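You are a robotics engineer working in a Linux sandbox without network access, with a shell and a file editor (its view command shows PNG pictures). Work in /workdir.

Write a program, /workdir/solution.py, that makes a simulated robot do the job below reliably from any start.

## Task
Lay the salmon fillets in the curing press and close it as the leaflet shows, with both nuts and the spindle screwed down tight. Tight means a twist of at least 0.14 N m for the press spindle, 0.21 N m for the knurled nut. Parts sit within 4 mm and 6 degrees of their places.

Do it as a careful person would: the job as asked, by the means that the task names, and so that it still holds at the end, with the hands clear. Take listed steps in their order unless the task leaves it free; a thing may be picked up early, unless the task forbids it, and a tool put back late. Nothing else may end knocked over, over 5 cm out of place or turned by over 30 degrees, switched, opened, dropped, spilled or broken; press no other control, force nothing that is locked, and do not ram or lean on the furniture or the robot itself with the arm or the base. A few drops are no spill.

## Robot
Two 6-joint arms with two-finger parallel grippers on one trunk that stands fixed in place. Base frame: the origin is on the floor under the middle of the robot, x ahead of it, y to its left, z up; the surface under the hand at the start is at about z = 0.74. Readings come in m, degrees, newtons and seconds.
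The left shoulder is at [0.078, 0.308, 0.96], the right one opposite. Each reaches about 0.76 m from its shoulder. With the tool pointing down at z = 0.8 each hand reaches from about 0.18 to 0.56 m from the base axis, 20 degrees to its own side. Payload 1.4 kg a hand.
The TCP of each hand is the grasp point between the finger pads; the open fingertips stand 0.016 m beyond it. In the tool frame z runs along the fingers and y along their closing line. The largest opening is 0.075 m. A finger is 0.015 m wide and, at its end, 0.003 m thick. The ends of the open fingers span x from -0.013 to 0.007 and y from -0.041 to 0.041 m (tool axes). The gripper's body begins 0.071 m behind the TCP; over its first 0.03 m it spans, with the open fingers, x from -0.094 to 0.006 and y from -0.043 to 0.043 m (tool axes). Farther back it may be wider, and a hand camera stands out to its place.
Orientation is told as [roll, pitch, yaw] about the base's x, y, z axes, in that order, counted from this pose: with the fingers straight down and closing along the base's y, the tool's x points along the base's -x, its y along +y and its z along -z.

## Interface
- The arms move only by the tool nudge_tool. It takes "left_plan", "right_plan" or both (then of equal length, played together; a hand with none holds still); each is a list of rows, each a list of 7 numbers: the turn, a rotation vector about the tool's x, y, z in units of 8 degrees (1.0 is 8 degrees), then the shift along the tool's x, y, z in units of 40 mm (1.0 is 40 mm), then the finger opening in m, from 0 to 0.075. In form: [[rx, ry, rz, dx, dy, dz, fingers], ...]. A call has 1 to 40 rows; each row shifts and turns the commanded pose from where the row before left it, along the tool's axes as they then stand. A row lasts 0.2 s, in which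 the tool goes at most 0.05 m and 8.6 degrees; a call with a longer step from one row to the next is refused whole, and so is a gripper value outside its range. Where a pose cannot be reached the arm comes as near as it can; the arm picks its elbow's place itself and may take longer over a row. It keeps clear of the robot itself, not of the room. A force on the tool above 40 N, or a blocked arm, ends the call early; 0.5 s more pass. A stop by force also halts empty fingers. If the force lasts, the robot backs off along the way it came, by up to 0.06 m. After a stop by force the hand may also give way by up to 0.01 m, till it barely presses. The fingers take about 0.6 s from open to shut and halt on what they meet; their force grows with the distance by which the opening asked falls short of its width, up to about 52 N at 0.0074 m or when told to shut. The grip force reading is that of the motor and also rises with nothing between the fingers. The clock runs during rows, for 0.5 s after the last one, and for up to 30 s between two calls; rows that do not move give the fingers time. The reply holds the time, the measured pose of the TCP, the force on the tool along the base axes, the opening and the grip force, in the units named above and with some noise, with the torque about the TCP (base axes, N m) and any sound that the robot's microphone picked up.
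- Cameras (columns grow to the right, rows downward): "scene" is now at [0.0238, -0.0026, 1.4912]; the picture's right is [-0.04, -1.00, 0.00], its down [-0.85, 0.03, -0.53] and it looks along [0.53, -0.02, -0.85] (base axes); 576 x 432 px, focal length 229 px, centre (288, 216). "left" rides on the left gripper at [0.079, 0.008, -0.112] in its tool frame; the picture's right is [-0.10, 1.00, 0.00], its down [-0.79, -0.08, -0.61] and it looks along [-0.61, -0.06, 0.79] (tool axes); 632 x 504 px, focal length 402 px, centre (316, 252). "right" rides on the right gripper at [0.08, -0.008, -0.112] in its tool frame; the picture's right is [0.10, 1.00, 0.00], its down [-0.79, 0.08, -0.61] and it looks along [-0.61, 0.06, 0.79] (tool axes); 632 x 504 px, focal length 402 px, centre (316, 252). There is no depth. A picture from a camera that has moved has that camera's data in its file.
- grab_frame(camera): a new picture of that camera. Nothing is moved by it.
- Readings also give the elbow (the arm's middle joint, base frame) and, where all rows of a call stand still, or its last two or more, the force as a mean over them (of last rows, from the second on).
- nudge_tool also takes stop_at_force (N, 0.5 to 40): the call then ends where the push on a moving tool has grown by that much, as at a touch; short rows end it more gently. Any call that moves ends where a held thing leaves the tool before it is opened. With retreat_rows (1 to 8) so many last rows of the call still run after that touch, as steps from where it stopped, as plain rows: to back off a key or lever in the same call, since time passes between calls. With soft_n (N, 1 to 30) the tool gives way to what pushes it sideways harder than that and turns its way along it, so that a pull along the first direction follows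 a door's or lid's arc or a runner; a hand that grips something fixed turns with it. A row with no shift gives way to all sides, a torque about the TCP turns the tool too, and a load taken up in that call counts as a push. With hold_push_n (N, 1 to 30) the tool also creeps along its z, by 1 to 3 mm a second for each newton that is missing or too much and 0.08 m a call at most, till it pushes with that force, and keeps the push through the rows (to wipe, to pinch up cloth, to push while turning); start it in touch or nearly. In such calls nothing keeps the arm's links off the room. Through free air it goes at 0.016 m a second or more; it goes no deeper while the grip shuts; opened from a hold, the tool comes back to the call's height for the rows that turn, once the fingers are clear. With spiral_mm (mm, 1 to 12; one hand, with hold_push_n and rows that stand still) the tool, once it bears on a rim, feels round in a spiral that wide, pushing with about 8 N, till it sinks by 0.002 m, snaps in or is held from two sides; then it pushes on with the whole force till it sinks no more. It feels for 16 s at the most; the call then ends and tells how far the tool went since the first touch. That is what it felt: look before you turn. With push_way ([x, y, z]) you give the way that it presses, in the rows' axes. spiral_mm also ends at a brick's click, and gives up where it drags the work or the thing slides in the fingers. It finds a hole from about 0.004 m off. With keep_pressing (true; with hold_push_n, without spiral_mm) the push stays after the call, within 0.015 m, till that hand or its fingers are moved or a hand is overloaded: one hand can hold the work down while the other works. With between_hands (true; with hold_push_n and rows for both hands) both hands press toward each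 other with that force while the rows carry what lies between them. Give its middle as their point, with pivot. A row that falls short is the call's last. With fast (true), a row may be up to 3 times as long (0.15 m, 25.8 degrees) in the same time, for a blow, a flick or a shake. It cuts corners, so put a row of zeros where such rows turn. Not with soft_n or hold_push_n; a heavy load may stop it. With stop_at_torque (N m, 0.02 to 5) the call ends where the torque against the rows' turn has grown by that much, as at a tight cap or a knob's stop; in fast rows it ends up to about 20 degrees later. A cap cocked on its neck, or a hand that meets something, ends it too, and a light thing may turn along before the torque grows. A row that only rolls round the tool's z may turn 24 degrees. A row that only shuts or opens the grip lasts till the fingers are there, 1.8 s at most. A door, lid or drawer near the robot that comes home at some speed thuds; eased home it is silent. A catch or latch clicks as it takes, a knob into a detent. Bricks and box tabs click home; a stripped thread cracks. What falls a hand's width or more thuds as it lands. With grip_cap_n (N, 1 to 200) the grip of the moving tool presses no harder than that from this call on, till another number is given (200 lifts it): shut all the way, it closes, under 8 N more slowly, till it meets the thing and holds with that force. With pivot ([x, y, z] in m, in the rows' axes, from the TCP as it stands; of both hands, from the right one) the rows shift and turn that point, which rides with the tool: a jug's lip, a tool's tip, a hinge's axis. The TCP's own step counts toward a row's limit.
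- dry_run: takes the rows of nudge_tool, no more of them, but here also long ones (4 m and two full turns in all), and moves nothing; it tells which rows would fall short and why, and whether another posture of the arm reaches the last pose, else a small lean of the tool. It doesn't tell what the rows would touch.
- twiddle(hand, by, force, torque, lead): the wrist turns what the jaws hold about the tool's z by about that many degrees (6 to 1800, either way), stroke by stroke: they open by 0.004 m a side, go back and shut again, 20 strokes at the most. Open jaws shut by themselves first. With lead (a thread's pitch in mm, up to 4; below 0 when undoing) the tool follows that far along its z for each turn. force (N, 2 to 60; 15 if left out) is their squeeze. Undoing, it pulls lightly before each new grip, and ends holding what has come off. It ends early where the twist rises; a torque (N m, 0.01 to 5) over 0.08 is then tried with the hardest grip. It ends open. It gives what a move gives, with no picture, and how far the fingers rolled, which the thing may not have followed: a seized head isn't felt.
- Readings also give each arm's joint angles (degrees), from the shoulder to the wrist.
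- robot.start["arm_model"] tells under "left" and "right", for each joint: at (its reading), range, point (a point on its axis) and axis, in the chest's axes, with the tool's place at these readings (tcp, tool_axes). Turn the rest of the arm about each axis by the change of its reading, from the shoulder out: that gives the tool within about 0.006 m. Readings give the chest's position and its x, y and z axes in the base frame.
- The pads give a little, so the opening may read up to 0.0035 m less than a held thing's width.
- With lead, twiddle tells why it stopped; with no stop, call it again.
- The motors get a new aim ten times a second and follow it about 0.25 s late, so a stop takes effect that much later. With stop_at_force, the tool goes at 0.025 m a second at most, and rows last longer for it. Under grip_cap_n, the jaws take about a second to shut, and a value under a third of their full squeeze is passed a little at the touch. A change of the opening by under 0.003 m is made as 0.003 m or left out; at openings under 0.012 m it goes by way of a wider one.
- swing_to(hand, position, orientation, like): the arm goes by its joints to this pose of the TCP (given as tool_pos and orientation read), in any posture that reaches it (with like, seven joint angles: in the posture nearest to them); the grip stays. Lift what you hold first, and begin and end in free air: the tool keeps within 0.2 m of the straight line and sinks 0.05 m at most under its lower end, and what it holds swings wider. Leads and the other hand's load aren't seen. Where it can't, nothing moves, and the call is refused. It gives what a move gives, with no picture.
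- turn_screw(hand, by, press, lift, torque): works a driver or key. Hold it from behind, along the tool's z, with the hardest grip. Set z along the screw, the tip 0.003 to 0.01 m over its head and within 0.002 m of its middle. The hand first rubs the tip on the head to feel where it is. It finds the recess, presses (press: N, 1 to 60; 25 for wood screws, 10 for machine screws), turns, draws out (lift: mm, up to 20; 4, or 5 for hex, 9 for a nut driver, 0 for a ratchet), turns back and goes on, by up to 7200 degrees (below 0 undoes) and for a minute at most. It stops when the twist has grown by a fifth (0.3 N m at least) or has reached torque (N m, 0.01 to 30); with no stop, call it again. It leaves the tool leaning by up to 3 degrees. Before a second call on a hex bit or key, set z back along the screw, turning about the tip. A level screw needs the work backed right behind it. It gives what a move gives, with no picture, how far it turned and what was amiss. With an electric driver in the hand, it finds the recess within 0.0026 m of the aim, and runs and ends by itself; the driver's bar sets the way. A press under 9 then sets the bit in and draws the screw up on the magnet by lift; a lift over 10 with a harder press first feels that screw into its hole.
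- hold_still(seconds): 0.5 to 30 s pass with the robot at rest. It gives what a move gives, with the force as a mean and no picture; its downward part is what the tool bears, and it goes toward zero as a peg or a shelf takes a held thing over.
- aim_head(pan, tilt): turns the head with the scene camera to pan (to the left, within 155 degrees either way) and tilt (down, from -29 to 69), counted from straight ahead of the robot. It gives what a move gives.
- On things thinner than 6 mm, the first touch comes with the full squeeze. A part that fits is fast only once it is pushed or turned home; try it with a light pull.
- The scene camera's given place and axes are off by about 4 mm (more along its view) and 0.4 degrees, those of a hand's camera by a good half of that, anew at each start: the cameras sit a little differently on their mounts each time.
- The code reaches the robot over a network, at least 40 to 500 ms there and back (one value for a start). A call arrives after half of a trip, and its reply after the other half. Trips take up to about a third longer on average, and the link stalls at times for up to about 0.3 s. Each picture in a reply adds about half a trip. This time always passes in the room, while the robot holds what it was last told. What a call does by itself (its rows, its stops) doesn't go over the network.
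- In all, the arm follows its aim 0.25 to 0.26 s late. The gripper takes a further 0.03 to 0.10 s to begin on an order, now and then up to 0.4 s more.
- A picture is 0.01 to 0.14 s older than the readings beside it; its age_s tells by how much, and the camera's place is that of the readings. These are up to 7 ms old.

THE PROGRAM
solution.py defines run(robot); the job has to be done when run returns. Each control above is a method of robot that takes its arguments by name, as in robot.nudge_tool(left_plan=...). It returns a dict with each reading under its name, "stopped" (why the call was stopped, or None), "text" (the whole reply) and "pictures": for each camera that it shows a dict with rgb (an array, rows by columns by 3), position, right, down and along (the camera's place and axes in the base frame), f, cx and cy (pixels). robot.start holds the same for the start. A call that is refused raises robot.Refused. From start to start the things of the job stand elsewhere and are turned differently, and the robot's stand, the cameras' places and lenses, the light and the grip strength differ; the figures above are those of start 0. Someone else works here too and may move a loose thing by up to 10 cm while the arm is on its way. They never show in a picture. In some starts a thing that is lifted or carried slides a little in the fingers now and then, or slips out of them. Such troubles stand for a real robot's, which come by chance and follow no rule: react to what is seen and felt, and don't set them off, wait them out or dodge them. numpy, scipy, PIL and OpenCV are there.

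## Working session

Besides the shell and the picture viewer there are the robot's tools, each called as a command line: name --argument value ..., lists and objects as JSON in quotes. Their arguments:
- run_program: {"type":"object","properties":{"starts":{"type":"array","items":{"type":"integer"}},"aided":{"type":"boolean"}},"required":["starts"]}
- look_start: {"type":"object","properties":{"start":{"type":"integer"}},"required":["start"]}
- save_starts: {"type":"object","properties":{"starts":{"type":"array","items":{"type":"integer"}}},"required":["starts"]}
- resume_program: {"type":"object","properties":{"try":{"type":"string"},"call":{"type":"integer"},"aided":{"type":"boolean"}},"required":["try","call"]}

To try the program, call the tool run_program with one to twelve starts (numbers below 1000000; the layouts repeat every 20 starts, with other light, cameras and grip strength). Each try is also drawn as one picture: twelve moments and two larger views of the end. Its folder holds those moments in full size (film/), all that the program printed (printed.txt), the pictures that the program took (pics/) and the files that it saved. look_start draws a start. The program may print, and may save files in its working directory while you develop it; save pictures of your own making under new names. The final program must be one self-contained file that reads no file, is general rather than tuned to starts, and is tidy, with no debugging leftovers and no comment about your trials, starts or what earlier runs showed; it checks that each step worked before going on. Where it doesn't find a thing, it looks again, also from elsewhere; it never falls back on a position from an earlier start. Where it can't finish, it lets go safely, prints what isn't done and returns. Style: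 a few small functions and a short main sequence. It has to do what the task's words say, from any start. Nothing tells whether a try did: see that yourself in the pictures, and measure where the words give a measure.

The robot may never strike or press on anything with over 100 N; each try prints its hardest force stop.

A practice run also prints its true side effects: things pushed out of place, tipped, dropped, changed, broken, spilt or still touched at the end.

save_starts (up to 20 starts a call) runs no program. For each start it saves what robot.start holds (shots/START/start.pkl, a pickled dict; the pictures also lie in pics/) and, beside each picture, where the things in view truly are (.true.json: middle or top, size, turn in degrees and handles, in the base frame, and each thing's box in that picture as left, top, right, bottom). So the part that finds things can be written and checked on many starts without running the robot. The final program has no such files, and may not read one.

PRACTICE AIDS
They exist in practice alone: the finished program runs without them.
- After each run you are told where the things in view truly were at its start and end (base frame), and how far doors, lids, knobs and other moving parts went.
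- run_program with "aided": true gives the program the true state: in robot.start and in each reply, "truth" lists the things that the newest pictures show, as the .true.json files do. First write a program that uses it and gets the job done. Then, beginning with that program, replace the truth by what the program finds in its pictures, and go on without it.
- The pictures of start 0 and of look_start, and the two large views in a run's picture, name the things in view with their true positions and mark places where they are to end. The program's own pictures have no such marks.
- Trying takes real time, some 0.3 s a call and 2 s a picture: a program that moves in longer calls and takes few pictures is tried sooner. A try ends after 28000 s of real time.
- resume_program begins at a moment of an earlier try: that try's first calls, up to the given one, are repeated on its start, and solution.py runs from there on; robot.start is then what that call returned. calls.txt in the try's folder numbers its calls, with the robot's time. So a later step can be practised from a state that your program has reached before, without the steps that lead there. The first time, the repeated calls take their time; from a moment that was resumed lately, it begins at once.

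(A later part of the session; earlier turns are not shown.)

run_program --starts '[0,1,2,3,5,9]' --aided true

```text
start 0: the program ran to its end; ended at 1668 s after 881 calls; force stops 0; side effects: cure nut0 is still touched; picture: runs/024_start0/film.png
truly, at the start (base frame, m): press base middle [0.483, 0.052, 0.822], turned -92.0 degrees; curing dish middle [0.41, 0.313, 0.758], turned -88.0 degrees; drain rack middle [0.551, 0.307, 0.769], turned -94.0 degrees; salmon fillet middle [0.419, -0.144, 0.761], turned -96.0 degrees; lemon slice middle [0.6, -0.437, 0.745], turned -83.0 degrees; cucumber slice middle [0.79, -0.255, 0.745], turned 90.0 degrees; salmon fillet middle [0.426, -0.273, 0.761], turned -150.0 degrees; lemon slice middle [0.347, -0.438, 0.745], turned 117.0 degrees; cucumber slice middle [0.475, -0.418, 0.745], turned 26.0 degrees; juniper sachet middle [0.367, 0.023, 0.749], turned -174.0 degrees; press plate middle [0.589, -0.182, 0.753], turned -172.0 degrees; press beam middle [0.637, 0.065, 0.75], turned -92.0 degrees; collar middle [0.554, 0.467, 0.744], turned 6.0 degrees; collar middle [0.649, 0.298, 0.744], turned -110.0 degrees; press spindle middle [0.728, -0.151, 0.756], turned -171.0 degrees; knurled nut middle [0.362, 0.144, 0.748], turned 136.0 degrees
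truly, at the end (base frame, m): press base middle [0.483, 0.052, 0.822], turned -92.0 degrees; curing dish middle [0.484, 0.052, 0.782], turned -92.0 degrees; drain rack middle [0.485, 0.054, 0.797], turned -93.0 degrees; salmon fillet middle [0.482, 0.008, 0.789], turned -93.0 degrees; salmon fillet middle [0.482, 0.097, 0.789], turned -94.0 degrees; press plate middle [0.484, 0.052, 0.825], turned -93.0 degrees; thrust cap middle [0.484, 0.052, 0.838], turned -26.0 degrees; press beam middle [0.483, 0.051, 0.878], turned -93.0 degrees; collar middle [0.488, 0.17, 0.892], turned -15.0 degrees; press spindle middle [0.728, -0.151, 0.756], turned -171.0 degrees; knurled nut middle [0.488, 0.17, 0.905], turned 171.0 degrees; knurled nut middle [0.479, -0.066, 0.905], turned 37.0 degrees; leaflet middle [0.792, 0.258, 0.873], turned -90.0 degrees; fish board middle [0.405, -0.238, 0.744], turned -90.0 degrees
<run_path>.Trouble: the left arm was stopped: stopped in row 14 (left hand): the held thing left the tool; the commanded pose is now the measured one

start 1: the program ran to its end; ended at 2733 s after 1316 calls; force stops 0; side effects: cure nut0 is still touched; picture: runs/024_start1/film.png
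truly, at the start (base frame, m): press base middle [0.457, 0.04, 0.822], turned -90.0 degrees; curing dish middle [0.37, 0.315, 0.758], turned -103.0 degrees; drain rack middle [0.517, 0.315, 0.769], turned -90.0 degrees; salmon fillet middle [0.435, -0.344, 0.758], turned -130.0 degrees; lemon slice middle [0.287, -0.184, 0.751], turned -94.0 degrees; cucumber slice middle [0.322, -0.309, 0.753], turned 80.0 degrees; salmon fillet middle [0.354, -0.237, 0.761], turned -89.0 degrees; lemon slice middle [0.321, -0.438, 0.745], turned -143.0 degrees; cucumber slice middle [0.478, -0.222, 0.745], turned -152.0 degrees; juniper sachet middle [0.322, 0.068, 0.749], turned -6.0 degrees; press plate middle [0.594, -0.22, 0.753], turned -84.0 degrees; thrust cap middle [0.477, -0.444, 0.748], turned 100.0 degrees; press beam middle [0.689, -0.001, 0.75], turned -6.0 degrees; collar middle [0.504, 0.44, 0.744], turned 137.0 degrees; collar middle [0.562, 0.469, 0.744], turned -54.0 degrees; press spindle middle [0.75, -0.199, 0.756], turned -115.0 degrees
truly, at the end (base frame, m): press base middle [0.457, 0.04, 0.822], turned -90.0 degrees; curing dish middle [0.456, 0.039, 0.782], turned 90.0 degrees; drain rack middle [0.458, 0.041, 0.797], turned -90.0 degrees; salmon fillet middle [0.458, 0.087, 0.789], turned -89.0 degrees; salmon fillet middle [0.457, -0.003, 0.789], turned -90.0 degrees; press plate middle [0.456, 0.039, 0.825], turned -90.0 degrees; thrust cap middle [0.456, 0.039, 0.838], turned 130.0 degrees; press beam middle [0.457, 0.039, 0.878], turned 89.0 degrees; collar middle [0.458, 0.157, 0.892], turned -81.0 degrees; press spindle middle [0.75, -0.199, 0.756], turned -115.0 degrees; knurled nut middle [0.458, 0.158, 0.905], turned -53.0 degrees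; knurled nut middle [0.457, -0.078, 0.905], turned 172.0 degrees; leaflet middle [0.741, 0.28, 0.873], turned -90.0 degrees; fish board middle [0.353, -0.257, 0.744], turned -92.0 degrees
<run_path>.Trouble: the left arm was stopped: stopped in row 14 (left hand): the held thing left the tool; the commanded pose is now the measured one

start 2: the program ran to its end; ended at 1418 s after 714 calls; force stops 0; side effects: cure lemon1 broken; cure collar1 is still touched; picture: runs/024_start2/film.png
truly, at the start (base frame, m): press base middle [0.477, -0.056, 0.822], turned -95.0 degrees; curing dish middle [0.377, 0.241, 0.758], turned -88.0 degrees; drain rack middle [0.517, 0.215, 0.769], turned -90.0 degrees; salmon fillet middle [0.309, -0.3, 0.761], turned 130.0 degrees; lemon slice middle [0.495, -0.501, 0.745], turned 32.0 degrees; cucumber slice middle [0.384, -0.406, 0.753], turned -96.0 degrees; salmon fillet middle [0.364, -0.559, 0.753], turned -87.0 degrees; lemon slice middle [0.404, -0.302, 0.753], turned 106.0 degrees; cucumber slice middle [0.497, -0.428, 0.745], turned 123.0 degrees; juniper sachet middle [0.328, -0.039, 0.749], turned -161.0 degrees; press plate middle [0.548, -0.282, 0.753], turned -6.0 degrees; thrust cap middle [0.58, -0.529, 0.748], turned -49.0 degrees; press beam middle [0.605, -0.067, 0.75], turned -90.0 degrees; collar middle [0.481, 0.379, 0.744], turned -40.0 degrees; collar middle [0.605, 0.184, 0.744], turned 44.0 degrees; press spindle middle [0.592, -0.401, 0.777], turned 175.0 degrees
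truly, at the end (base frame, m): press base middle [0.477, -0.056, 0.822], turned -95.0 degrees; curing dish middle [0.477, -0.057, 0.782], turned -95.0 degrees; drain rack middle [0.477, -0.057, 0.797], turned -94.0 degrees; salmon fillet middle [0.474, -0.101, 0.789], turned 87.0 degrees; salmon fillet middle [0.483, -0.011, 0.789], turned -94.0 degrees; press plate middle [0.477, -0.059, 0.825], turned 85.0 degrees; thrust cap middle [0.477, -0.059, 0.838], turned 36.0 degrees; press beam middle [0.476, -0.056, 0.878], turned -95.0 degrees; collar middle [0.475, -0.182, 0.91], turned 17.0 degrees; press spindle middle [0.592, -0.401, 0.777], turned 175.0 degrees; knurled nut middle [0.284, -0.129, 0.748], turned 80.0 degrees; knurled nut middle [0.34, -0.118, 0.748], turned -54.0 degrees; fish board middle [0.359, -0.358, 0.744], turned -96.0 degrees; spindle block middle [0.591, -0.44, 0.757], turned -79.0 degrees
solution.py", line 1788, in install
    raise Trouble(f'the {task.kind.name} is not in its place')
<run_path>.Trouble: the collar is not in its place

start 3: the program ran to its end; ended at 2874 s after 1474 calls; force stops 0; side effects: cure spindle is still touched; picture: runs/024_start3/film.png
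truly, at the start (base frame, m): press base middle [0.517, 0.053, 0.822], turned -79.0 degrees; curing dish middle [0.435, 0.352, 0.758], turned -92.0 degrees; drain rack middle [0.568, 0.343, 0.769], turned -90.0 degrees; salmon fillet middle [0.743, -0.125, 0.753], turned 132.0 degrees; lemon slice middle [0.458, -0.331, 0.753], turned 6.0 degrees; cucumber slice middle [0.469, -0.446, 0.745], turned -91.0 degrees; salmon fillet middle [0.403, -0.2, 0.761], turned 73.0 degrees; lemon slice middle [0.384, -0.429, 0.745], turned 82.0 degrees; cucumber slice middle [0.553, -0.355, 0.745], turned -49.0 degrees; juniper sachet middle [0.353, 0.006, 0.749], turned -57.0 degrees; press plate middle [0.579, -0.201, 0.753], turned -87.0 degrees; thrust cap middle [0.766, -0.368, 0.748], turned 156.0 degrees; press beam middle [0.652, 0.04, 0.75], turned -90.0 degrees; collar middle [0.664, 0.408, 0.744], turned -109.0 degrees; collar middle [0.666, 0.223, 0.744], turned -115.0 degrees; press spindle middle [0.615, -0.434, 0.756], turned 0.0 degrees
truly, at the end (base frame, m): press base middle [0.527, 0.052, 0.822], turned -91.0 degrees; curing dish middle [0.525, 0.051, 0.782], turned 89.0 degrees; drain rack middle [0.528, 0.051, 0.797], turned 89.0 degrees; salmon fillet middle [0.526, 0.1, 0.789], turned 90.0 degrees; salmon fillet middle [0.525, 0.007, 0.789], turned 90.0 degrees; press plate middle [0.527, 0.052, 0.825], turned -92.0 degrees; thrust cap middle [0.527, 0.052, 0.838], turned -155.0 degrees; press beam middle [0.527, 0.052, 0.878], turned -92.0 degrees; collar middle [0.53, 0.17, 0.892], turned -127.0 degrees; press spindle middle [0.527, 0.052, 0.896], turned -69.0 degrees; knurled nut middle [0.53, 0.17, 0.905], turned -31.0 degrees; knurled nut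 middle [0.523, -0.066, 0.905], turned 81.0 degrees; leaflet middle [0.799, 0.299, 0.873], turned -90.0 degrees; fish board middle [0.434, -0.261, 0.744], turned -93.0 degrees
<run_path>.Trouble: the left arm was stopped: stopped in row 13 (left hand): the held thing left the tool; the commanded pose is now the measured one

start 5: the program ran to its end; ended at 1758 s after 960 calls; force stops 0; side effects: cure nut0 is still touched; picture: runs/024_start5/film.png
truly, at the start (base frame, m): press base middle [0.48, 0.121, 0.822], turned -89.0 degrees; curing dish middle [0.366, 0.416, 0.758], turned 85.0 degrees; drain rack middle [0.51, 0.381, 0.769], turned -88.0 degrees; salmon fillet middle [0.372, -0.082, 0.761], turned -94.0 degrees; lemon slice middle [0.302, -0.228, 0.752], turned 150.0 degrees; cucumber slice middle [0.709, -0.24, 0.745], turned -141.0 degrees; salmon fillet middle [0.37, -0.157, 0.761], turned -88.0 degrees; lemon slice middle [0.461, -0.385, 0.745], turned -139.0 degrees; cucumber slice middle [0.436, -0.294, 0.751], turned -88.0 degrees; juniper sachet middle [0.325, 0.1, 0.749], turned -3.0 degrees; press plate middle [0.536, -0.199, 0.753], turned 2.0 degrees; thrust cap middle [0.709, -0.062, 0.748], turned -105.0 degrees; press beam middle [0.611, 0.111, 0.75], turned -90.0 degrees; collar middle [0.601, 0.476, 0.744], turned -92.0 degrees; press spindle middle [0.592, -0.377, 0.756], turned -31.0 degrees; knurled nut middle [0.33, 0.026, 0.748], turned 139.0 degrees
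truly, at the end (base frame, m): press base middle [0.478, 0.121, 0.822], turned -90.0 degrees; curing dish middle [0.479, 0.12, 0.782], turned -90.0 degrees; drain rack middle [0.48, 0.118, 0.797], turned 91.0 degrees; salmon fillet middle [0.478, 0.076, 0.789], turned -88.0 degrees; salmon fillet middle [0.478, 0.165, 0.789], turned -88.0 degrees; press plate middle [0.481, 0.121, 0.825], turned 90.0 degrees; thrust cap middle [0.481, 0.122, 0.838], turned -85.0 degrees; press beam middle [0.478, 0.122, 0.878], turned -90.0 degrees; collar middle [0.477, 0.239, 0.892], turned -121.0 degrees; press spindle middle [0.592, -0.377, 0.756], turned -31.0 degrees; knurled nut middle [0.477, 0.239, 0.905], turned -124.0 degrees; knurled nut middle [0.479, 0.003, 0.905], turned -19.0 degrees; leaflet middle [0.746, 0.363, 0.873], turned -89.0 degrees; fish board middle [0.37, -0.177, 0.744], turned -91.0 degrees
<run_path>.Trouble: the left arm was stopped: stopped in row 14 (left hand): the held thing left the tool; the commanded pose is now the measured one

start 9: the program ran to its end; ended at 354 s after 193 calls; force stops 1, the hardest at 49 N; side effects: cure rack is still touched; picture: runs/024_start9/film.png
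truly, at the start (base frame, m): press base middle [0.459, 0.056, 0.822], turned -92.0 degrees; curing dish middle [0.364, 0.337, 0.758], turned 88.0 degrees; drain rack middle [0.507, 0.328, 0.769], turned -90.0 degrees; salmon fillet middle [0.389, -0.193, 0.761], turned -47.0 degrees; lemon slice middle [0.338, -0.279, 0.753], turned -90.0 degrees; cucumber slice middle [0.443, -0.341, 0.753], turned -167.0 degrees; salmon fillet middle [0.34, -0.412, 0.758], turned -60.0 degrees; lemon slice middle [0.573, -0.435, 0.745], turned 2.0 degrees; cucumber slice middle [0.499, -0.419, 0.745], turned -110.0 degrees; juniper sachet middle [0.319, 0.01, 0.749], turned -2.0 degrees; press plate middle [0.522, -0.215, 0.753], turned -90.0 degrees; thrust cap middle [0.65, -0.431, 0.748], turned 81.0 degrees; press beam middle [0.755, -0.086, 0.75], turned -98.0 degrees; collar middle [0.503, 0.467, 0.744], turned -145.0 degrees; collar middle [0.61, 0.282, 0.744], turned -90.0 degrees; press spindle middle [0.686, -0.28, 0.756], turned 49.0 degrees
truly, at the end (base frame, m): press base middle [0.459, 0.056, 0.822], turned -92.0 degrees; curing dish middle [0.458, 0.044, 0.787], turned -93.0 degrees; drain rack middle [0.453, 0.075, 0.849], turned -95.0 degrees; salmon fillet middle [0.389, -0.193, 0.761], turned -47.0 degrees; lemon slice middle [0.338, -0.279, 0.753], turned -90.0 degrees; cucumber slice middle [0.443, -0.341, 0.753], turned -167.0 degrees; salmon fillet middle [0.34, -0.412, 0.758], turned -60.0 degrees; lemon slice middle [0.573, -0.435, 0.745], turned 2.0 degrees; cucumber slice middle [0.499, -0.419, 0.745], turned -110.0 degrees; juniper sachet middle [0.319, 0.01, 0.749], turned -2.0 degrees; press plate middle [0.522, -0.215, 0.753], turned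 -90.0 degrees; thrust cap middle [0.65, -0.431, 0.748], turned 81.0 degrees; press beam middle [0.755, -0.086, 0.75], turned -98.0 degrees; press spindle middle [0.686, -0.28, 0.756], turned 49.0 degrees; knurled nut middle [0.324, 0.123, 0.748], turned 62.0 degrees; knurled nut middle [0.335, -0.062, 0.748], turned 11.0 degrees
tion.py", line 1788, in install
    raise Trouble(f'the {task.kind.name} is not in its place')
<run_path>.Trouble: the drain rack is not in its place
```

```bash
cd /workdir; for s in 0 1 2 3 5 9; do echo == $s; grep "PRINT\|FAILED\|NOT SEATED\|PULL\|SPOT\|ROUGH\|  ! " runs/024_start$s/log.txt | cut -c1-170 | head -40; done
```

```text
== 0
[184  337.1] NOT SEATED fillet [ 1.3  2.8 -0. ] turn -3.5 lean 0.8
[257  460.6] PULL cucumb [ 790.  -249.8  739.9] right catch [ 803.5 -248.4  759.1] q [  1.5  92.2  31.5  -7.9  66.2 -99.3] legs [-119.7   -8.2] 0s
[485  860.2] PULL beam [633.6  69.  740. ] left catch [633.3 189.1 777. ] q [  7.5  64.   57.3  26.9  72.1 -21.9] legs [-75.  129.9] [-129.9   75. ] 4s
[881 1667.7]    ! nudge_tool stopped in row 14 (left hand): the held thing left the tool; the commanded pose is now the measured one
== 1
[ 76  156.0] NOT SEATED dish [ 1.8 -2.   1.2] turn -0.1 lean 2.6
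[111  217.0] PRINT curing dish: the curing dish has moved
[114  229.5] NOT SEATED dish [-2.9 -1.9  1.6] turn -0.0 lean 2.4
[227  435.2] NOT SEATED fillet [-1.7  3.4 -0.5] turn -0.2 lean 1.2
[345  648.4] NOT SEATED sachet [2.2 2.8 0.4] turn 0.0 lean 0.1
[389  728.0] NOT SEATED sachet [-0.2 -5.1  2.5] turn 0.2 lean 0.6
[422  794.4] NOT SEATED fillet [5.4 2.8 0.2] turn -0.4 lean 1.1
[424  798.6] NOT SEATED fillet [4.7 3.4 0.7] turn -1.0 lean 1.0
[460  863.1] NOT SEATED fillet [-2.  -2.2  0.2] turn -0.9 lean 0.1
[460  863.1] PULL fillet [456.9 -10.3 776.3] right catch [494.1  16.9 819.1] q [36.2 42.5 94.1 -0.3 90.1  0. ] legs [-24.2 -17.7] 5s
[475  913.4] NOT SEATED fillet [ 5.6  7.9 -0.3] turn 0.7 lean 3.9
[475  913.4] TAKE fillet [449.4 -20.4 775.9] left ROUGH cost 11.8 tilt 45 swing 15 open 58 at [16. -0. 18.]
[487  950.6]    ! nudge_tool stopped in row 4 (left hand): the held thing left the tool; the commanded pose is now the measured one
[487  950.6] PRINT salmon fillet: the left arm was stopped: stopped in row 4 (left hand): the held thing left the tool; the commanded pose is now the measured one
[487  950.6] SPOT [462.  349.4 740. ] -173 2s
[491  961.8] PRINT salmon fillet: the salmon fillet is not in the hand as it should be
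[496  975.2] NOT SEATED fillet [ 4.2  8.3 -1.5] turn -8.0 lean 0.5
[536 1046.8] NOT SEATED fillet [ 0.1 -4.5 -0.3] turn 1.7 lean 1.2
[538 1052.3] NOT SEATED fillet [ 0.1 -3.4  0.1] turn 1.2 lean 1.2
[577 1117.8] NOT SEATED sachet [-4.2 -4.   4.2] turn -4.5 lean 13.4
[579 1122.7] NOT SEATED sachet [-4.2 -4.7  3.5] turn -4.6 lean 13.4
[581 1127.8] PRINT juniper sachet: the juniper sachet has moved
[583 1135.2] NOT SEATED sachet [-5.2 -9.7  7.7] turn -0.0 lean 10.9
[583 1135.2] PRINT juniper sachet: the juniper sachet is out of reach
[585 1167.2] NOT SEATED sachet [-5.1 -9.7  7.9] turn -0.2 lean 10.7
[585 1167.2] PRINT juniper sachet: the juniper sachet is out of reach
[587 1199.2] NOT SEATED sachet [ -5.9 -10.4   8. ] turn -0.3 lean 10.6
[587 1199.2] PRINT juniper sachet: the juniper sachet is out of reach
[589 1231.1] NOT SEATED sachet [ -5.8 -10.4   8.1] turn -0.3 lean 10.6
[589 1231.1] PRINT juniper sachet: the juniper sachet is out of reach
[591 1263.1] NOT SEATED sachet [-5.  -9.2  8.1] turn -0.3 lean 10.6
[673 1409.5] NOT SEATED cucumb [ 1.3 -2.7  0.3] turn -0.2 lean 0.2
[858 1759.2] PRINT thrust cap: the thrust cap has moved
[906 1844.2] PULL beam [687.8  -6.2 740. ] right catch [569.1  -2.8 775.2] q [ 21.9  67.7  56.9  23.3  47.3 -45.6] legs [  -0. -150.] [-86.6 -50. ] 2s
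[919 1880.5] PRINT press beam: the press beam has moved
[1316 2733.1]    ! nudge_tool stopped in row 14 (left hand): the held thing left the tool; the commanded pose is now the measured one
== 2
[308  620.5] PRINT lemon slice: the lemon slice has shifted in the hand
[308  620.5] SPOT [335.  -52.4 740. ] 57 4s
[312  636.8] PRINT lemon slice: the right arm cannot reach that far
[312  636.8] SPOT [361. -29. 740.] 142 8s
[524 1064.0] PULL beam [620.7 -86.9 740. ] right catch [ 616.3 -207.   777. ] q [  9.6  57.   71.8  21.4  76.1 -24.5] legs [  -0. -100.] [-129.9  -75. ] 4s
[528 1075.3] PRINT press beam: the press beam has moved
[532 1085.0] PULL beam [630.4 -19.6 740. ] right catch [ 626.2 -139.9  777. ] q [ 15.8  64.   57.7  28.4  76.1 -24.4] legs [  -0. -150.] [-129.9  -75. ] 4s
[551 1135.3] PULL beam [ 632.8 -134.7  740. ] right catch [ 624.5 -253.   776.9] q [ 7.5 55.6 74.8 17.  91.9 -1.2] legs [  -0. -100.] [-150.    0.] 3s
[629 1285.7] PRINT collar: the collar has moved
[633 1295.1] PRINT collar: the collar has moved
[714 1416.8] PRINT collar: the collar does not go on
[714 1416.8] PRINT collar: there is no place to set the collar down
[714 1416.8] PRINT collar: there is no place to set the collar down
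[714 1416.8] PRINT collar: there is no place to set the collar down
[714 1416.8] PRINT collar: there is no place to set the collar down
[714 1416.8] PRINT collar: there is no place to set the collar down
[714 1416.8] PRINT collar: there is no place to set the collar down
[714 1416.8] PRINT collar: there is no place to set the collar down
[714 1416.8] PRINT collar: there is no place to set the collar down
[714 1416.8] PRINT collar: there is no place to set the collar down
[714 1416.8] PRINT collar: there is no place to set the collar down
[714 1416.8] PRINT collar: there is no place to set the collar down
[714 1416.8] FAILED the collar is not in its place
== 3
[166  316.7] PULL fillet [ 750.1 -128.6  740. ] right catch [ 776.1 -140.2  776. ] q [ 14.7  91.   30.2  -0.1 114.  100.8] legs [-49.1   9.6] 1s
[480  868.5] PULL cap [ 773.6 -372.6  740.1] right catch [ 773.6 -371.   766.5] q [  -7.4   89.3   23.9   21.3   68.6 -108.8] legs [-79.6   8.1] 1s
[538  973.3] PULL beam [658.1  36.6 740.1] left catch [653.3 158.7 776.2] q [  9.3  63.4  63.6  13.9  69.7 -23.8] legs [-75.  129.9] [-75.  129.9] 3s
[551 1011.5] PRINT press beam: the press beam has moved
[1123 2120.1] TAKE spindl [ 612.  -399.6  748.1] right ROUGH cost 2.0 tilt 38 swing -15 open 72 at [-0.5  0.2 67.8]
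[1125 2125.0] PRINT press spindle: the press spindle is not where it was
[1129 2140.9] TAKE spindl [ 618.1 -398.3  746.3] right ROUGH cost 4.4 tilt 45 swing -15 open 72 at [-0.3 -0.1 67.8]
[1133 2150.8] PRINT press spindle: the right arm cannot reach that far
[1136 2160.1] TAKE spindl [ 618.7 -403.8  746.4] right ROUGH cost 4.4 tilt -30 swing -15 open 63 at [ 1.5  0.7 67.2]
[1148 2179.5] SPOT [366.4 -13.3 745.8] -65 2s
[1461 2843.7]    ! nudge_tool stopped in row 2 (left hand): the held thing left the tool; the commanded pose is now the measured one
[1474 2874.3]    ! nudge_tool stopped in row 13 (left hand): the held thing left the tool; the commanded pose is now the measured one
== 5
[ 72  136.7] NOT SEATED dish [5.5 0.7 1.8] turn -0.0 lean 1.6
[104  188.8] PRINT curing dish: the curing dish has moved
[106  193.1] NOT SEATED dish [-9.6 -1.9  3.7] turn -0.1 lean 3.0
[217  381.8] TAKE fillet [ 376.1 -161.2  748. ] right ROUGH cost 0.6 tilt -0 swing 0 open 61 at [ 0.  0. 14.]
[225  393.4] SPOT [ 351.1 -372.6  740. ] -94 2s
[483  847.5] PULL cap [715.2 -66.3 740. ] right catch [730.7 -67.9 764.5] q [ 15.4  81.   50.6 -12.4  86.3  80.8] legs [-75.3 -26.9] 1s
[535  930.4] PULL beam [616.9 106.6 740. ] left catch [611.3  -8.  776. ] q [ 30.4  62.1  68.4   7.8 107.2  59.2] legs [50.  0.] [ 0. 50.] 4s
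[960 1757.8]    ! nudge_tool stopped in row 14 (left hand): the held thing left the tool; the commanded pose is now the measured one
== 9
[ 70  141.4] PRINT curing dish: the curing dish has moved
[ 72  146.2] NOT SEATED dish [-8.4 -3.   1.8] turn -1.2 lean 3.3
[141  259.7]    ! nudge_tool stopped in row 8 (left hand): the force on the tool passed its limit at 49 N (the readings are from after the stop); the commanded pose is no
[141  259.7] PRINT drain rack: the left arm was stopped: stopped in row 8 (left hand): the force on the tool passed its limit at 49 N (the readings are from after the sto
[141  259.7] SPOT [462.  349.4 740. ] 157 2s
[192  345.2] PRINT drain rack: the drain rack does not go down
[192  345.2] SPOT [395. 300. 740.] 179 1s
[193  353.8] PRINT drain rack: the left arm has no clear way
[193  353.8] SPOT [395. 300. 740.] 179 1s
[193  353.8] PRINT drain rack: the left arm has no clear way
[193  353.8] SPOT [395. 300. 740.] 179 1s
[193  353.8] PRINT drain rack: the left arm has no clear way
[193  353.8] SPOT [395. 300. 740.] 179 1s
[193  353.8] PRINT drain rack: the left arm has no clear way
[193  353.8] SPOT [395. 300. 740.] 179 1s
[193  353.8] PRINT drain rack: the left arm has no clear way
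[193  353.8] SPOT [395. 300. 740.] 179 1s
[193  353.8] PRINT drain rack: the left arm has no clear way
[193  353.8] SPOT [395. 300. 740.] 179 1s
[193  353.8] PRINT drain rack: the left arm has no clear way
[193  353.8] SPOT [395. 300. 740.] 179 2s
[193  353.8] PRINT drain rack: the left arm has no clear way
[193  353.8] SPOT [395. 300. 740.] 179 1s
[193  353.8] PRINT drain rack: the left arm has no clear way
[193  353.8] SPOT [395. 300. 740.] 179 1s
[193  353.8] PRINT drain rack: the left arm has no clear way
[193  353.8] SPOT [395. 300. 740.] 179 1s
[193  353.8] PRINT drain rack: the left arm has no clear way
[193  353.8] SPOT [395. 300. 740.] 179 1s
[193  353.8] PRINT drain rack: the left arm has no clear way
[193  353.8] FAILED the drain rack is not in its place
```

```bash
cd /workdir && sed -n '/SWEEP/,$p' runs/024_start0/log.txt | cut -c1-170 | head -60
```

```text
[710 1229.5] SWEEP right 20 -140 tilt 30
[713 1240.0] look r 0.3s w43.8 nut 0.96  off [ 0.6 -0.2 -1.6] turn -0.0 lean 0.5 | low: rack0.5
[715 1242.8] look r 0.4s w43.8 nut 0.95  off [ 0.4 -0.1 -1.3] turn -0.0 lean 0.6 | low: fillet0.5
[716 1242.8] look r 0.4s w43.8 nut 0.96  off [ 0.4 -0.1 -1.1] turn -0.3 lean 0.6 | low: fillet0.5
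[718 1252.2] swing 20 -140 at [-2.8 -0.5 -2.2] az 0.7 F [-4.8 -6.8 -4.6] Mz 0.117 (0.06) w27.3 
[722 1260.0] look r 0.4s w44.3 nut 0.95  off [ 0.3 -0.1 -1.5] turn -0.4 lean 0.6 | low:
[724 1268.7] swing 20 -140 at [-2.1 -0.3 -0.7] az 0.5 F [-5.5 -3.8  1.4] Mz 0.113 (0.07) w29.1 
[728 1276.5] look r 0.4s w44.1 nut 0.95  off [ 0.3 -0.1 -2.1] turn -0.2 lean 0.7 | low: fillet0.5
[730 1285.2] swing 20 -140 at [-2.6 -0.2  0.3] az 0.9 F [-5.6 -5.5 -2.8] Mz 0.154 (0.10) w27.3 
[734 1293.0] look r 0.4s w44.3 nut 0.94  off [ 0.3 -0.1 -2.6] turn -0.2 lean 0.7 | low: fillet0.5
[736 1301.8] swing 20 -140 at [-1.6 -0.2  0.7] az 0.9 F [-4.9 -4.7 -0.2] Mz 0.141 (0.10) w29.1 
[740 1309.6] look r 0.4s w44.1 nut 0.92  off [ 0.3 -0.1 -3.1] turn -0.1 lean 0.7 | low:
[742 1318.5] swing 20 -140 at [-1.3 -0.2  0.5] az 0.9 F [-6.  -4.9  0. ] Mz 0.145 (0.10) w27.2 
[746 1326.3] look r 0.4s w44.2 nut 0.96  off [ 0.3 -0.1 -3.6] turn 0.3 lean 0.7 | low: fillet0.5
[748 1335.1] swing 20 -140 at [-2.5 -0.2 -0.9] az 0.8 F [-5.9 -5.   0.3] Mz 0.142 (0.09) w29.1 
[752 1342.8] look r 0.4s w44.1 nut 0.98  off [ 0.3 -0.1 -4.2] turn 0.4 lean 0.8 | low:
[754 1351.8] swing 20 -140 at [-1.  -0.1  1. ] az 0.9 F [-4.8 -4.4  0.3] Mz 0.106 (0.07) w27.0 
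[758 1359.6] look r 0.3s w44.1 nut 0.97  off [ 0.3 -0.1 -4.7] turn -0.5 lean 0.8 | low: fillet0.4
[760 1368.5] swing 20 -140 at [-2.2  0.   0.8] az 1.1 F [-5.6 -5.5 -2.3] Mz 0.112 (0.06) w29.1 
[764 1376.4] look r 0.3s w44.1 nut 1.00  off [ 0.3 -0.1 -5.3] turn -0.3 lean 0.8 | low: fillet0.5
[765 1378.3] trim [-1.1 -0.1 -3.6]2.2 -> [-1.3  0.2 -1.1]1.5 1 calls
[767 1383.1] swing 20 -33 at [-0.3  0.1 -0.1] az 0.9 F [ 5.9  2.1 -0.3] Mz 0.137 (0.12) w27.4 
[768 1386.2] swing -33 -87 at [-1.1  0.4 -0.9] az 0.9 F [-4.9 -2.5  0.7] Mz 0.135 (0.12) w27.4 
[769 1389.1] swing -87 -140 at [-3.1  0.2 -0.8] az 1.0 F [-6.  -5.5 -1.4] Mz 0.140 (0.08) w27.3 
[773 1396.9] look r 0.3s w44.3 nut 0.98  off [ 0.3 -0.1 -5.9] turn 0.4 lean 0.8 | low: fillet0.5
[774 1398.9] trim [ 0.8 -3.5 -3.7]4.2 -> [-0.6  0.  -0.8]1.0 1 calls
[776 1403.7] swing 20 -33 at [0.1 0.4 0.6] az 0.8 F [4.5 2.5 1.9] Mz 0.138 (0.13) w29.1 
[777 1406.8] swing -33 -87 at [-0.9  0.5  0.1] az 1.0 F [-5.1 -3.8 -0.7] Mz 0.102 (0.08) w29.1 
[778 1409.6] swing -87 -140 at [-2.2  0.  -0.1] az 1.0 F [-4.4 -3.1 -1.7] Mz 0.085 (0.05) w29.1 
[782 1417.5] look r 0.3s w44.1 nut 0.97  off [ 0.3 -0.1 -6.4] turn -0.4 lean 0.8 | low: fillet0.2
[783 1419.5] trim [-2.   0.2 -2.7]2.4 -> [-0.   0.4  1.6]0.9 1 calls
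[785 1424.2] swing 20 -33 at [-1.1  0.  -0.9] az 1.0 F [5.9 3.2 0.6] Mz 0.096 (0.08) w27.4 
[786 1427.3] swing -33 -87 at [-1.7  1.  -1.9] az 1.3 F [-4.7 -4.   0.1] Mz 0.159 (0.13) w27.3 
[787 1430.4] swing -87 -140 at [-2.1  0.2 -1. ] az 1.3 F [-6.3 -6.5 -0.2] Mz 0.358 (0.30) w29.1 
[791 1438.2] look r 0.3s w44.1 nut 0.97  off [ 0.3 -0.1 -6.7] turn -0.1 lean 0.8 | low: fillet0.4
[792 1440.3] trim [-1.5 -0.  -3.3]2.3 -> [-1.7  0.  -1.2]1.9 1 calls
[794 1445.4] swing 20 -33 at [ 4.5 -0.3 -0.6] az 3.1 F [5.8 2.5 0.8] Mz 0.623 (0.62) w27.3 
[798 1450.6] look r 0.3s w44.3 nut 0.99  off [ 0.2 -0.1 -6.8] turn -0.3 lean 0.8 | low: fillet0.5
[800 1455.8] swing 20 -33 at [ 4.2 -0.5  0.4] az 3.0 F [7.1 2.4 1.1] Mz 0.556 (0.55) w27.2 
[804 1461.0] look r 0.3s w44.2 nut 0.96  off [ 0.2 -0.1 -6.8] turn 0.1 lean 0.8 | low: fillet0.5
[806 1464.8] SNAP tight
[806 1464.8] SWEEP left 0 -210 tilt 10
[809 1474.5] look l 0.2s w43.9 nut 0.96  off [ 0.6  0.8 -1.3] turn 0.1 lean 0.1 | low:
[810 1476.4] trim [ 1.8  2.5 -1. ]3.3 -> [-0.3  0.5 -1.7]1.1 1 calls
[812 1478.7] look l 0.2s w43.9 nut 0.97  off [ 0.6  0.8 -1.1] turn 0.2 lean 0.2 | low:
[815 1483.4] trim [-1.  -1.2 -0.6]1.7 -> [1.6 0.2 2.2]2.0 3 calls
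[816 1483.4] look l 0.2s w43.9 nut 0.95  off [ 0.5  0.8 -0.4] turn -0.1 lean 0.2 | low:
[818 1486.8] trim [ 1.8 -0.3  3.1]2.4 -> [ 1.2 -0.6  1.4]1.6 2 calls
[820 1496.8] swing 0 -210 at [-0.9 -2.1 -1.2] az -0.0 F [-8.6  3.8 -0.8] Mz 0.098 (0.07) w29.1 
[824 1505.8] look l 0.2s w44.1 nut 0.94  off [ 0.4  0.8 -1.1] turn -0.2 lean 0.2 | low:
[826 1516.3] swing 0 -210 at [-1.  -1.7  1.1] az 0.3 F [-5.   1.3  0.2] Mz 0.076 (0.06) w27.3 
[830 1525.3] look l 0.2s w44.3 nut 0.96  off [ 0.3  0.8 -1.8] turn 0.1 lean 0.2 | low:
[831 1527.2] trim [-0.7  0.2 -3.8]2.0 -> [ 0.9 -0.5  2.1]1.6 1 calls
[833 1537.2] swing 0 -210 at [ 0.7 -1.7 -2.7] az 0.3 F [ 2.6 -0.5 -2. ] Mz 0.086 (0.09) w29.0 
[837 1546.2] look l 0.2s w43.9 nut 0.95  off [ 0.2  0.8 -2.5] turn 0.2 lean 0.2 | low:
[838 1548.0] trim [ 2.3 -0.4 -2. ]2.6 -> [-1.4  0.2 -0.3]1.5 1 calls
[840 1558.2] swing 0 -210 at [-0.1 -1.7 -2.1] az 0.2 F [-7.   2.3 -0.6] Mz 0.085 (0.07) w28.5 
[844 1567.2] look l 0.2s w44.5 nut 0.94  off [ 0.2  0.8 -3.2] turn -0.0 lean 0.2 | low:
[846 1577.7] swing 0 -210 at [-0.7 -1.1 -0.3] az 0.3 F [ 6.8 -3.   4.3] Mz 0.072 (0.09) w27.4 
[850 1586.8] look l 0.2s w44.5 nut 0.96  off [ 0.2  0.8 -4. ] turn 0.0 lean 0.2 | low:
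```

```bash
cd /workdir && sed -n '/SWEEP left/,$p' runs/024_start0/log.txt | cut -c1-150 | grep -v "^ \|^$" | tail -18; for s in 1 5; do echo; grep "swing\|SWEEP\|  ! " runs/024_start$s/log.txt | grep -v TAKE | cut -c1-130 | tail -4; done; echo; sed -n '/TAKE spindl/,$p' runs/024_start3/log.txt | cut -c1-175 | grep -v "^ \|^$" | head -75
```

```text
[850 1586.8] look l 0.2s w44.5 nut 0.96  off [ 0.2  0.8 -4. ] turn 0.0 lean 0.2 | low:
[852 1597.1] swing 0 -210 at [-0.8 -1.8 -0.3] az 0.3 F [-1.   0.4 -0.6] Mz 0.063 (0.06) w29.0 
[856 1606.1] look l 0.2s w43.9 nut 0.94  off [ 0.1  0.8 -4.6] turn 0.0 lean 0.1 | low:
[857 1607.9] trim [ 1.3 -1.  -1.4]1.8 -> [-0.1 -0.2  2. ]1.2 1 calls
[859 1617.8] swing 0 -210 at [-0.7 -2.  -1.9] az 0.3 F [-7.8  2.9  0.1] Mz 0.103 (0.08) w27.3 
[863 1626.8] look l 0.2s w44.3 nut 0.96  off [ 0.1  0.8 -5.3] turn -0.4 lean 0.1 | low:
[864 1628.7] trim [ 2.2 -1.7  1.2]2.9 -> [ 0.5 -0.7  0.1]0.9 1 calls
[866 1633.8] swing 0 -70 at [-0.9 -0.6  0.8] az 0.0 F [-6.   1.6 -1.5] Mz 0.068 (0.08) w28.9 
[867 1637.3] swing -70 -140 at [-0.4 -1.   0. ] az 0.0 F [-7.9  1.7 -0.6] Mz 0.075 (0.07) w28.9 
[868 1640.8] swing -140 -210 at [ 0.4 -1.4 -0.2] az 0.1 F [-2.7  0.8 -0.5] Mz 0.085 (0.08) w28.9 
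[872 1649.8] look l 0.2s w43.9 nut 0.97  off [ 0.1  0.8 -6. ] turn -0.2 lean 0.1 | low:
[874 1655.4] swing 0 -70 at [-0.6 -1.2  1.1] az 2.1 F [-1.2 -0.4 -3.1] Mz 0.429 (0.43) w27.3 
[878 1660.8] look l 0.2s w44.3 nut 0.94  off [ 0.1  0.8 -6.2] turn 0.4 lean 0.1 | low:
[879 1662.7] trim [ 2.4 -1.9 -0. ]3.1 -> [-0.9 -0.6 -0.4]1.1 1 calls
[881 1667.7]    ! nudge_tool stopped in row 14 (left hand): the held thing left the tool; the commanded pose is now the measured one
[881 1667.7] Traceback (most recent call last):
<run_path>.Trouble: the left arm was stopped: stopped in row 14 (left hand): the held thing left the tool; the commanded pose is now the measured one
[881 1667.7] END cpu 227

    swing(arm, axis, grip.tool, a, b, True)
  File "solution.py", line 1938, in swing
    _swing(arm, axis, tool, start, end, touch)
  File "solution.py", line 1637, in swing

    swing(arm, axis, grip.tool, a, b, True)
  File "solution.py", line 1938, in swing
    _swing(arm, axis, tool, start, end, touch)
  File "solution.py", line 1637, in swing

[1123 2120.1] TAKE spindl [ 612.  -399.6  748.1] right ROUGH cost 2.0 tilt 38 swing -15 open 72 at [-0.5  0.2 67.8]
[1125 2125.0] look r 3.1s w72.2 spindl 0.40 err[-4.  2.  0.] tilt 77/74 | low: spindl0.4
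[1125 2125.0] PRINT press spindle: the press spindle is not where it was
[1127 2132.4] view r spindl dist 0.28 az -120 el 44 2s
[1129 2140.9] look r 0.3s w75.1 spindl 0.67 err[-1.  4. -1.] tilt 75/74 | low:
[1129 2140.9] TAKE spindl [ 618.1 -398.3  746.3] right ROUGH cost 4.4 tilt 45 swing -15 open 72 at [-0.3 -0.1 67.8]
[1132 2148.7] look r 0.2s w72.2 spindl 0.76 err[-5.  0.  1.] tilt 73/74 | low:
[1133 2150.8] trim [-4.6 -4.6  6.7]8.5 -> [1.4 0.2 1.1]2.9 1 calls
[1133 2150.8] PRINT press spindle: the right arm cannot reach that far
[1133 2150.8] view r spindl dist 0.28 az -120 el 44 2s
[1136 2160.1] look r 0.2s w75.1 spindl 0.77 err[-3. -2.  1.] tilt 73/74 | low:
[1136 2160.1] TAKE spindl [ 618.7 -403.8  746.4] right ROUGH cost 4.4 tilt -30 swing -15 open 63 at [ 1.5  0.7 67.2]
[1138 2163.9] look r 0.2s w62.2 spindl 0.65 err[-4. -1.  1.] tilt 74/74 | low:
[1139 2166.0] trim [-5.4 -1.   0.4]5.6 -> [ 1.  -0.1  0.8]1.1 1 calls
[1141 2168.3] look r 0.2s w62.2 spindl 0.77 err[-4. -1.  1.] tilt 74/74 | low:
[1145 2175.1] trim [-2.2 -0.9 -7.2]4.5 -> [-4.7  0.1 -5. ]5.7 4 calls
[1148 2179.5] look r 0.4s w47.0 spindl 0.67 err[-4. -1.  5.] tilt 75/74 inhand [-73.   -9.3  -8.5] | low:
[1148 2179.5] SPOT [366.4 -13.3 745.8] -65 2s
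[1152 2190.5] look r 0.4s w47.0 spindl 0.66 err[1. 1. 3.] tilt 75/74 inhand [-72.   -9.2 -10.2] | low:
[1156 2197.9] view r spindl dist 0.28 az -73 el 43 2s
[1158 2203.0] look r 0.4s w74.7 spindl 0.71 err[-0.  1.  0.] tilt 76/74 | low: fillet0.5
[1158 2203.0] TAKE spindl [366.4 -11.9 747. ] left  cost 0.1 tilt 10 swing -0 open 66 at [-0.3  0.  67.7]
[1162 2217.2] look l 0.3s w65.9 spindl 0.70 err[-1.  1. -0.] tilt 76/74 | low: fillet0.4
[1163 2219.4] trim [-2.   2.3 -2. ]3.5 -> [-0.9  0.6 -2.1]1.7 1 calls
[1165 2221.8] look l 0.2s w65.9 spindl 0.66 err[-1.  1. -0.] tilt 76/74 | low:
[1168 2226.7] look l 0.6s w47.0 spindl 0.81 err[-1.  0.  1.] tilt 75/74 inhand [66.3 -0.3 13.6] | low: rack0.5 fillet0.4
[1172 2235.3] look l 0.3s w47.0 spindl 0.75 err[ 1. -2. -0.] tilt 0/0 inhand [66.3 -0.3 14.2] off [ 2.8 -0.2 25.7] turn 0.5 lean 0.3 | low:
[1172 2235.3] view r spindl dist 0.40 az -134 el 38 1s
[1174 2240.8] look l 0.4s w47.0 spindl 0.77 err[ 1. -2. -0.] tilt 0/0 inhand [66.2 -0.4 14.6] off [ 2.5 -0.7 25.8] turn 0.6 lean 0.4 | low:
[1175 2240.8] look r 0.4s w74.7 spindl 0.70 err[-0. -1. -0.] tilt 1/0 inhand [66.5 -0.2 12.9] off [ 4.7  1.4 25.8] turn 0.8 lean 1.0 | low:
[1176 2243.8] trim [ 2.1 -4.5  4.2]5.6 -> [ 0.6 -0.   2.3]1.4 1 calls
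[1177 2243.8] look l 0.3s w47.0 spindl 0.76 err[ 1. -1. -0.] tilt 0/0 inhand [66.4 -0.3 13.9] off [-0.7  0.  27.7] turn 0.6 lean 0.3 | low:
[1178 2243.8] look r 0.4s w74.7 spindl 0.75 err[ 1. -0.  0.] tilt 1/0 inhand [66.4 -0.2 13.1] off [ 0.   0.8 27.8] turn 0.7 lean 0.6 | low:
[1180 2247.7] look l 0.4s w47.0 spindl 0.71 err[ 1.  0. -1.] tilt 0/0 inhand [66.3 -0.2 14. ] off [0.2 0.9 2.1] turn -0.2 lean 0.2 | low:
[1181 2247.7] look r 0.3s w74.7 spindl 0.82 err[ 1. -0. -1.] tilt 1/0 inhand [66.2 -0.2 14.9] off [-0.4  0.1  2. ] turn -0.1 lean 1.1 | low:
[1182 2250.7] trim [0.1 0.4 3. ]1.7 -> [ 0.  -0.5 -0.1]0.6 1 calls
[1183 2253.0] creep [ 0.  -0.5 -9.1] went [  0.7  -0.8 -10.6] F [ 3.6 -2.6 -2.7] -> [-2.1  0.8  2.4]
[1184 2253.0] look l 0.4s w47.0 spindl 0.76 err[ 1.  0. -1.] tilt 1/0 inhand [66.2 -0.3 15.1] off [-0.1 -0.8 -5.1] turn 0.1 lean 0.8 | low:
[1185 2253.0] look r 0.3s w74.7 spindl 0.67 err[ 2.  0. -1.] tilt 1/0 inhand [66.1 -0.3 15.5] off [-0.2 -1.3 -5. ] turn 0.0 lean 1.3 | low:
[1186 2257.5]    BASE MOVED nudge_tool (0.527, 0.052, 0.822, -91.0)
[1186 2257.5] swing 0 -55 at [-1.5 13.8 -1.4] az 5.5 F [-4.8 -1.1  0.3] Mz 1.295 (1.25) w47.0 TRUE [0.527, 0.052, 0.917] yaw -11.0 tilt 1
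[1187 2259.2] creep [0. 0. 5.] went [0.7 0.2 2.1] F [-4.8 -1.1  0.3] -> [ 4.5 -0.6 -4. ]
[1188 2259.2] look l 0.1s w47.0 spindl -1.00 err[16.  3.  1.] tilt 1/1 inhand [66.1 -0.3 15.5] off [  3.1 -15.9  -6. ] turn 11.3 lean 1.1 | low:
[1189 2259.2] look r 0.5s w74.7 spindl 0.90 err[-2. -2.  1.] tilt 1/1 inhand [66.2 -0.4 14.6] off [-2.4  2.4 -5.8] turn 20.6 lean 0.7 | low: beam0.3
[1190 2262.1] creep [ 0.  0. -1.] went [-0.2 -0.5 -1.3] F [ 4.5 -0.6 -4. ] -> [0.4 0.  1.5]
[1194 2270.8] view l spindl dist 0.27 az 177 el 36 3s
[1198 2280.2] look l 0.4s w75.1 spindl 0.61 err[-3. -1. 13.] tilt 0/0 off [-0.7  3.  -7.2] turn 20.9 lean 0.2 | low: fillet0.4
[1198 2280.2] SEATED spindl [-0.7  3.  -7.2] turn 20.9 lean 0.2
[1199 2282.2] SNAP 9 press spindle
[1199 2282.2] SEATED spindl [-0.7  3.  -7.2] turn 20.9 lean 0.2
[1199 2282.2] SWEEP left -60 -120 tilt 40
[1201 2284.9] look l 0.2s w58.1 spindl 0.55 err[-3. -1. 13.] tilt 0/0 off [-0.7  3.  -7.2] turn 20.9 lean 0.2 | low: spindl0.5
[1203 2287.8] look l 0.3s w58.1 spindl 0.60 err[-3. -1. 13.] tilt 0/0 off [-1.1  2.7 -7.5] turn 20.9 lean 0.2 | low: rack0.3
[1206 2293.0] trim [ 1.9 -0.9  0.9]2.3 -> [ 1.2 -1.   2.1]1.9 3 calls
[1207 2293.0] look l 0.3s w58.1 spindl 0.55 err[-3. -1. 13.] tilt 0/0 off [-1.2  2.7 -7.2] turn 21.3 lean 0.2 | low: rack0.3
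[1208 2295.2] trim [1.6 0.2 3. ]2.4 -> [-0.7 -0.2 -1.5]1.1 1 calls
[1210 2303.1] swing -60 -120 at [1.2 2.1 2.6] az 0.5 F [ 2.1 -0.7 -0.1] Mz 0.065 (0.07) w0.0 TRUE [0.527, 0.052, 0.905] yaw -11.0 tilt 0
[1214 2308.7] look l 0.3s w57.7 spindl 0.65 err[-3. -1. 13.] tilt 0/0 off [-1.5  2.5 -7. ] turn 20.6 lean 0.1 | low:
[1215 2310.9] trim [ 0.9 -1.6 -1.9]2.2 -> [-0.1  0.9 -0.4]1.2 1 calls
[1217 2318.8] swing -60 -120 at [1.9 1.7 1.9] az 0.1 F [ 4.2 -2.   3.3] Mz 0.033 (0.04) w0.0 TRUE [0.527, 0.052, 0.905] yaw -11.0 tilt 0
[1221 2324.4] look l 0.3s w58.5 spindl 0.60 err[-3. -1. 13.] tilt 0/0 off [-1.6  2.5 -7. ] turn 20.7 lean 0.1 | low: rack0.4
[1223 2333.0] swing -60 -120 at [3.6 3.1 1.9] az 0.4 F [ 3.2 -1.   2.7] Mz 0.001 (0.01) w0.0 TRUE [0.527, 0.052, 0.905] yaw -10.0 tilt 0
[1227 2338.6] look l 0.3s w57.7 spindl 0.63 err[-2. -2. 13.] tilt 0/0 off [-1.7  2.5 -7.1] turn 20.7 lean 0.1 | low: rack0.4
[1229 2344.6] swing -60 -120 at [-0.1 -0.8 -3.3] az 0.5 F [-1.3  0.6  0.5] Mz 0.090 (0.09) w47.0 TRUE [0.527, 0.052, 0.904] yaw -70.0 tilt 0
[1233 2350.0] look l 0.3s w58.1 spindl 0.60 err[-3. -2. 14.] tilt 0/0 off [-1.8  2.4 -7.6] turn 21.0 lean 0.2 | low: rack0.3
[1235 2355.9] swing -60 -120 at [-0.2 -0.8 -2.4] az 0.5 F [-2.6  1.7 -0.7] Mz 0.107 (0.11) w46.2 TRUE [0.527, 0.052, 0.904] yaw -130.0 tilt 0
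[1239 2361.3] look l 0.3s w58.5 spindl 0.54 err[-2. -2. 14.] tilt 0/0 off [-1.8  2.4 -7.6] turn 21.0 lean 0.1 | low: spindl0.5 rack0.3
[1241 2369.8] swing -60 -120 at [2.5 1.6 1.2] az 0.2 F [ 3.3 -2.1  4.1] Mz 0.027 (0.03) w0.0 TRUE [0.527, 0.052, 0.904] yaw -130.0 tilt 0
[1245 2375.5] look l 0.3s w58.5 spindl 0.59 err[-3. -2. 13.] tilt 0/0 off [-1.8  2.4 -8.2] turn 20.9 lean 0.1 | low: rack0.3
[1246 2377.7] trim [ 1.5 -0.7  2.2]2.0 -> [-0.1  0.5  0.4]0.6 1 calls
[1248 2385.7] swing -60 -120 at [3.2 2.6 1.9] az 0.3 F [ 3.5 -1.5  3.1] Mz 0.073 (0.08) w0.0 TRUE [0.527, 0.052, 0.904] yaw -130.0 tilt 0
[1252 2391.4] look l 0.3s w57.7 spindl 0.60 err[-3. -2. 13.] tilt 0/0 off [-1.8  2.4 -8.2] turn 20.7 lean 0.2 | low: rack0.3
[1254 2397.3] swing -60 -120 at [-0.7 -0.5 -1.6] az 0.4 F [ 1.4 -1.  -1. ] Mz 0.082 (0.08) w46.2 TRUE [0.527, 0.052, 0.903] yaw 171.0 tilt 0
[1258 2402.7] look l 0.3s w58.5 spindl 0.65 err[-3. -2. 13.] tilt 0/0 off [-1.9  2.4 -8.9] turn 20.7 lean 0.2 | low: rack0.3
[1260 2411.4] swing -60 -120 at [2.8 0.  2.4] az 0.3 F [ 2.8 -0.5  0.5] Mz 0.087 (0.09) w0.0 TRUE [0.527, 0.052, 0.903] yaw 171.0 tilt 0
```

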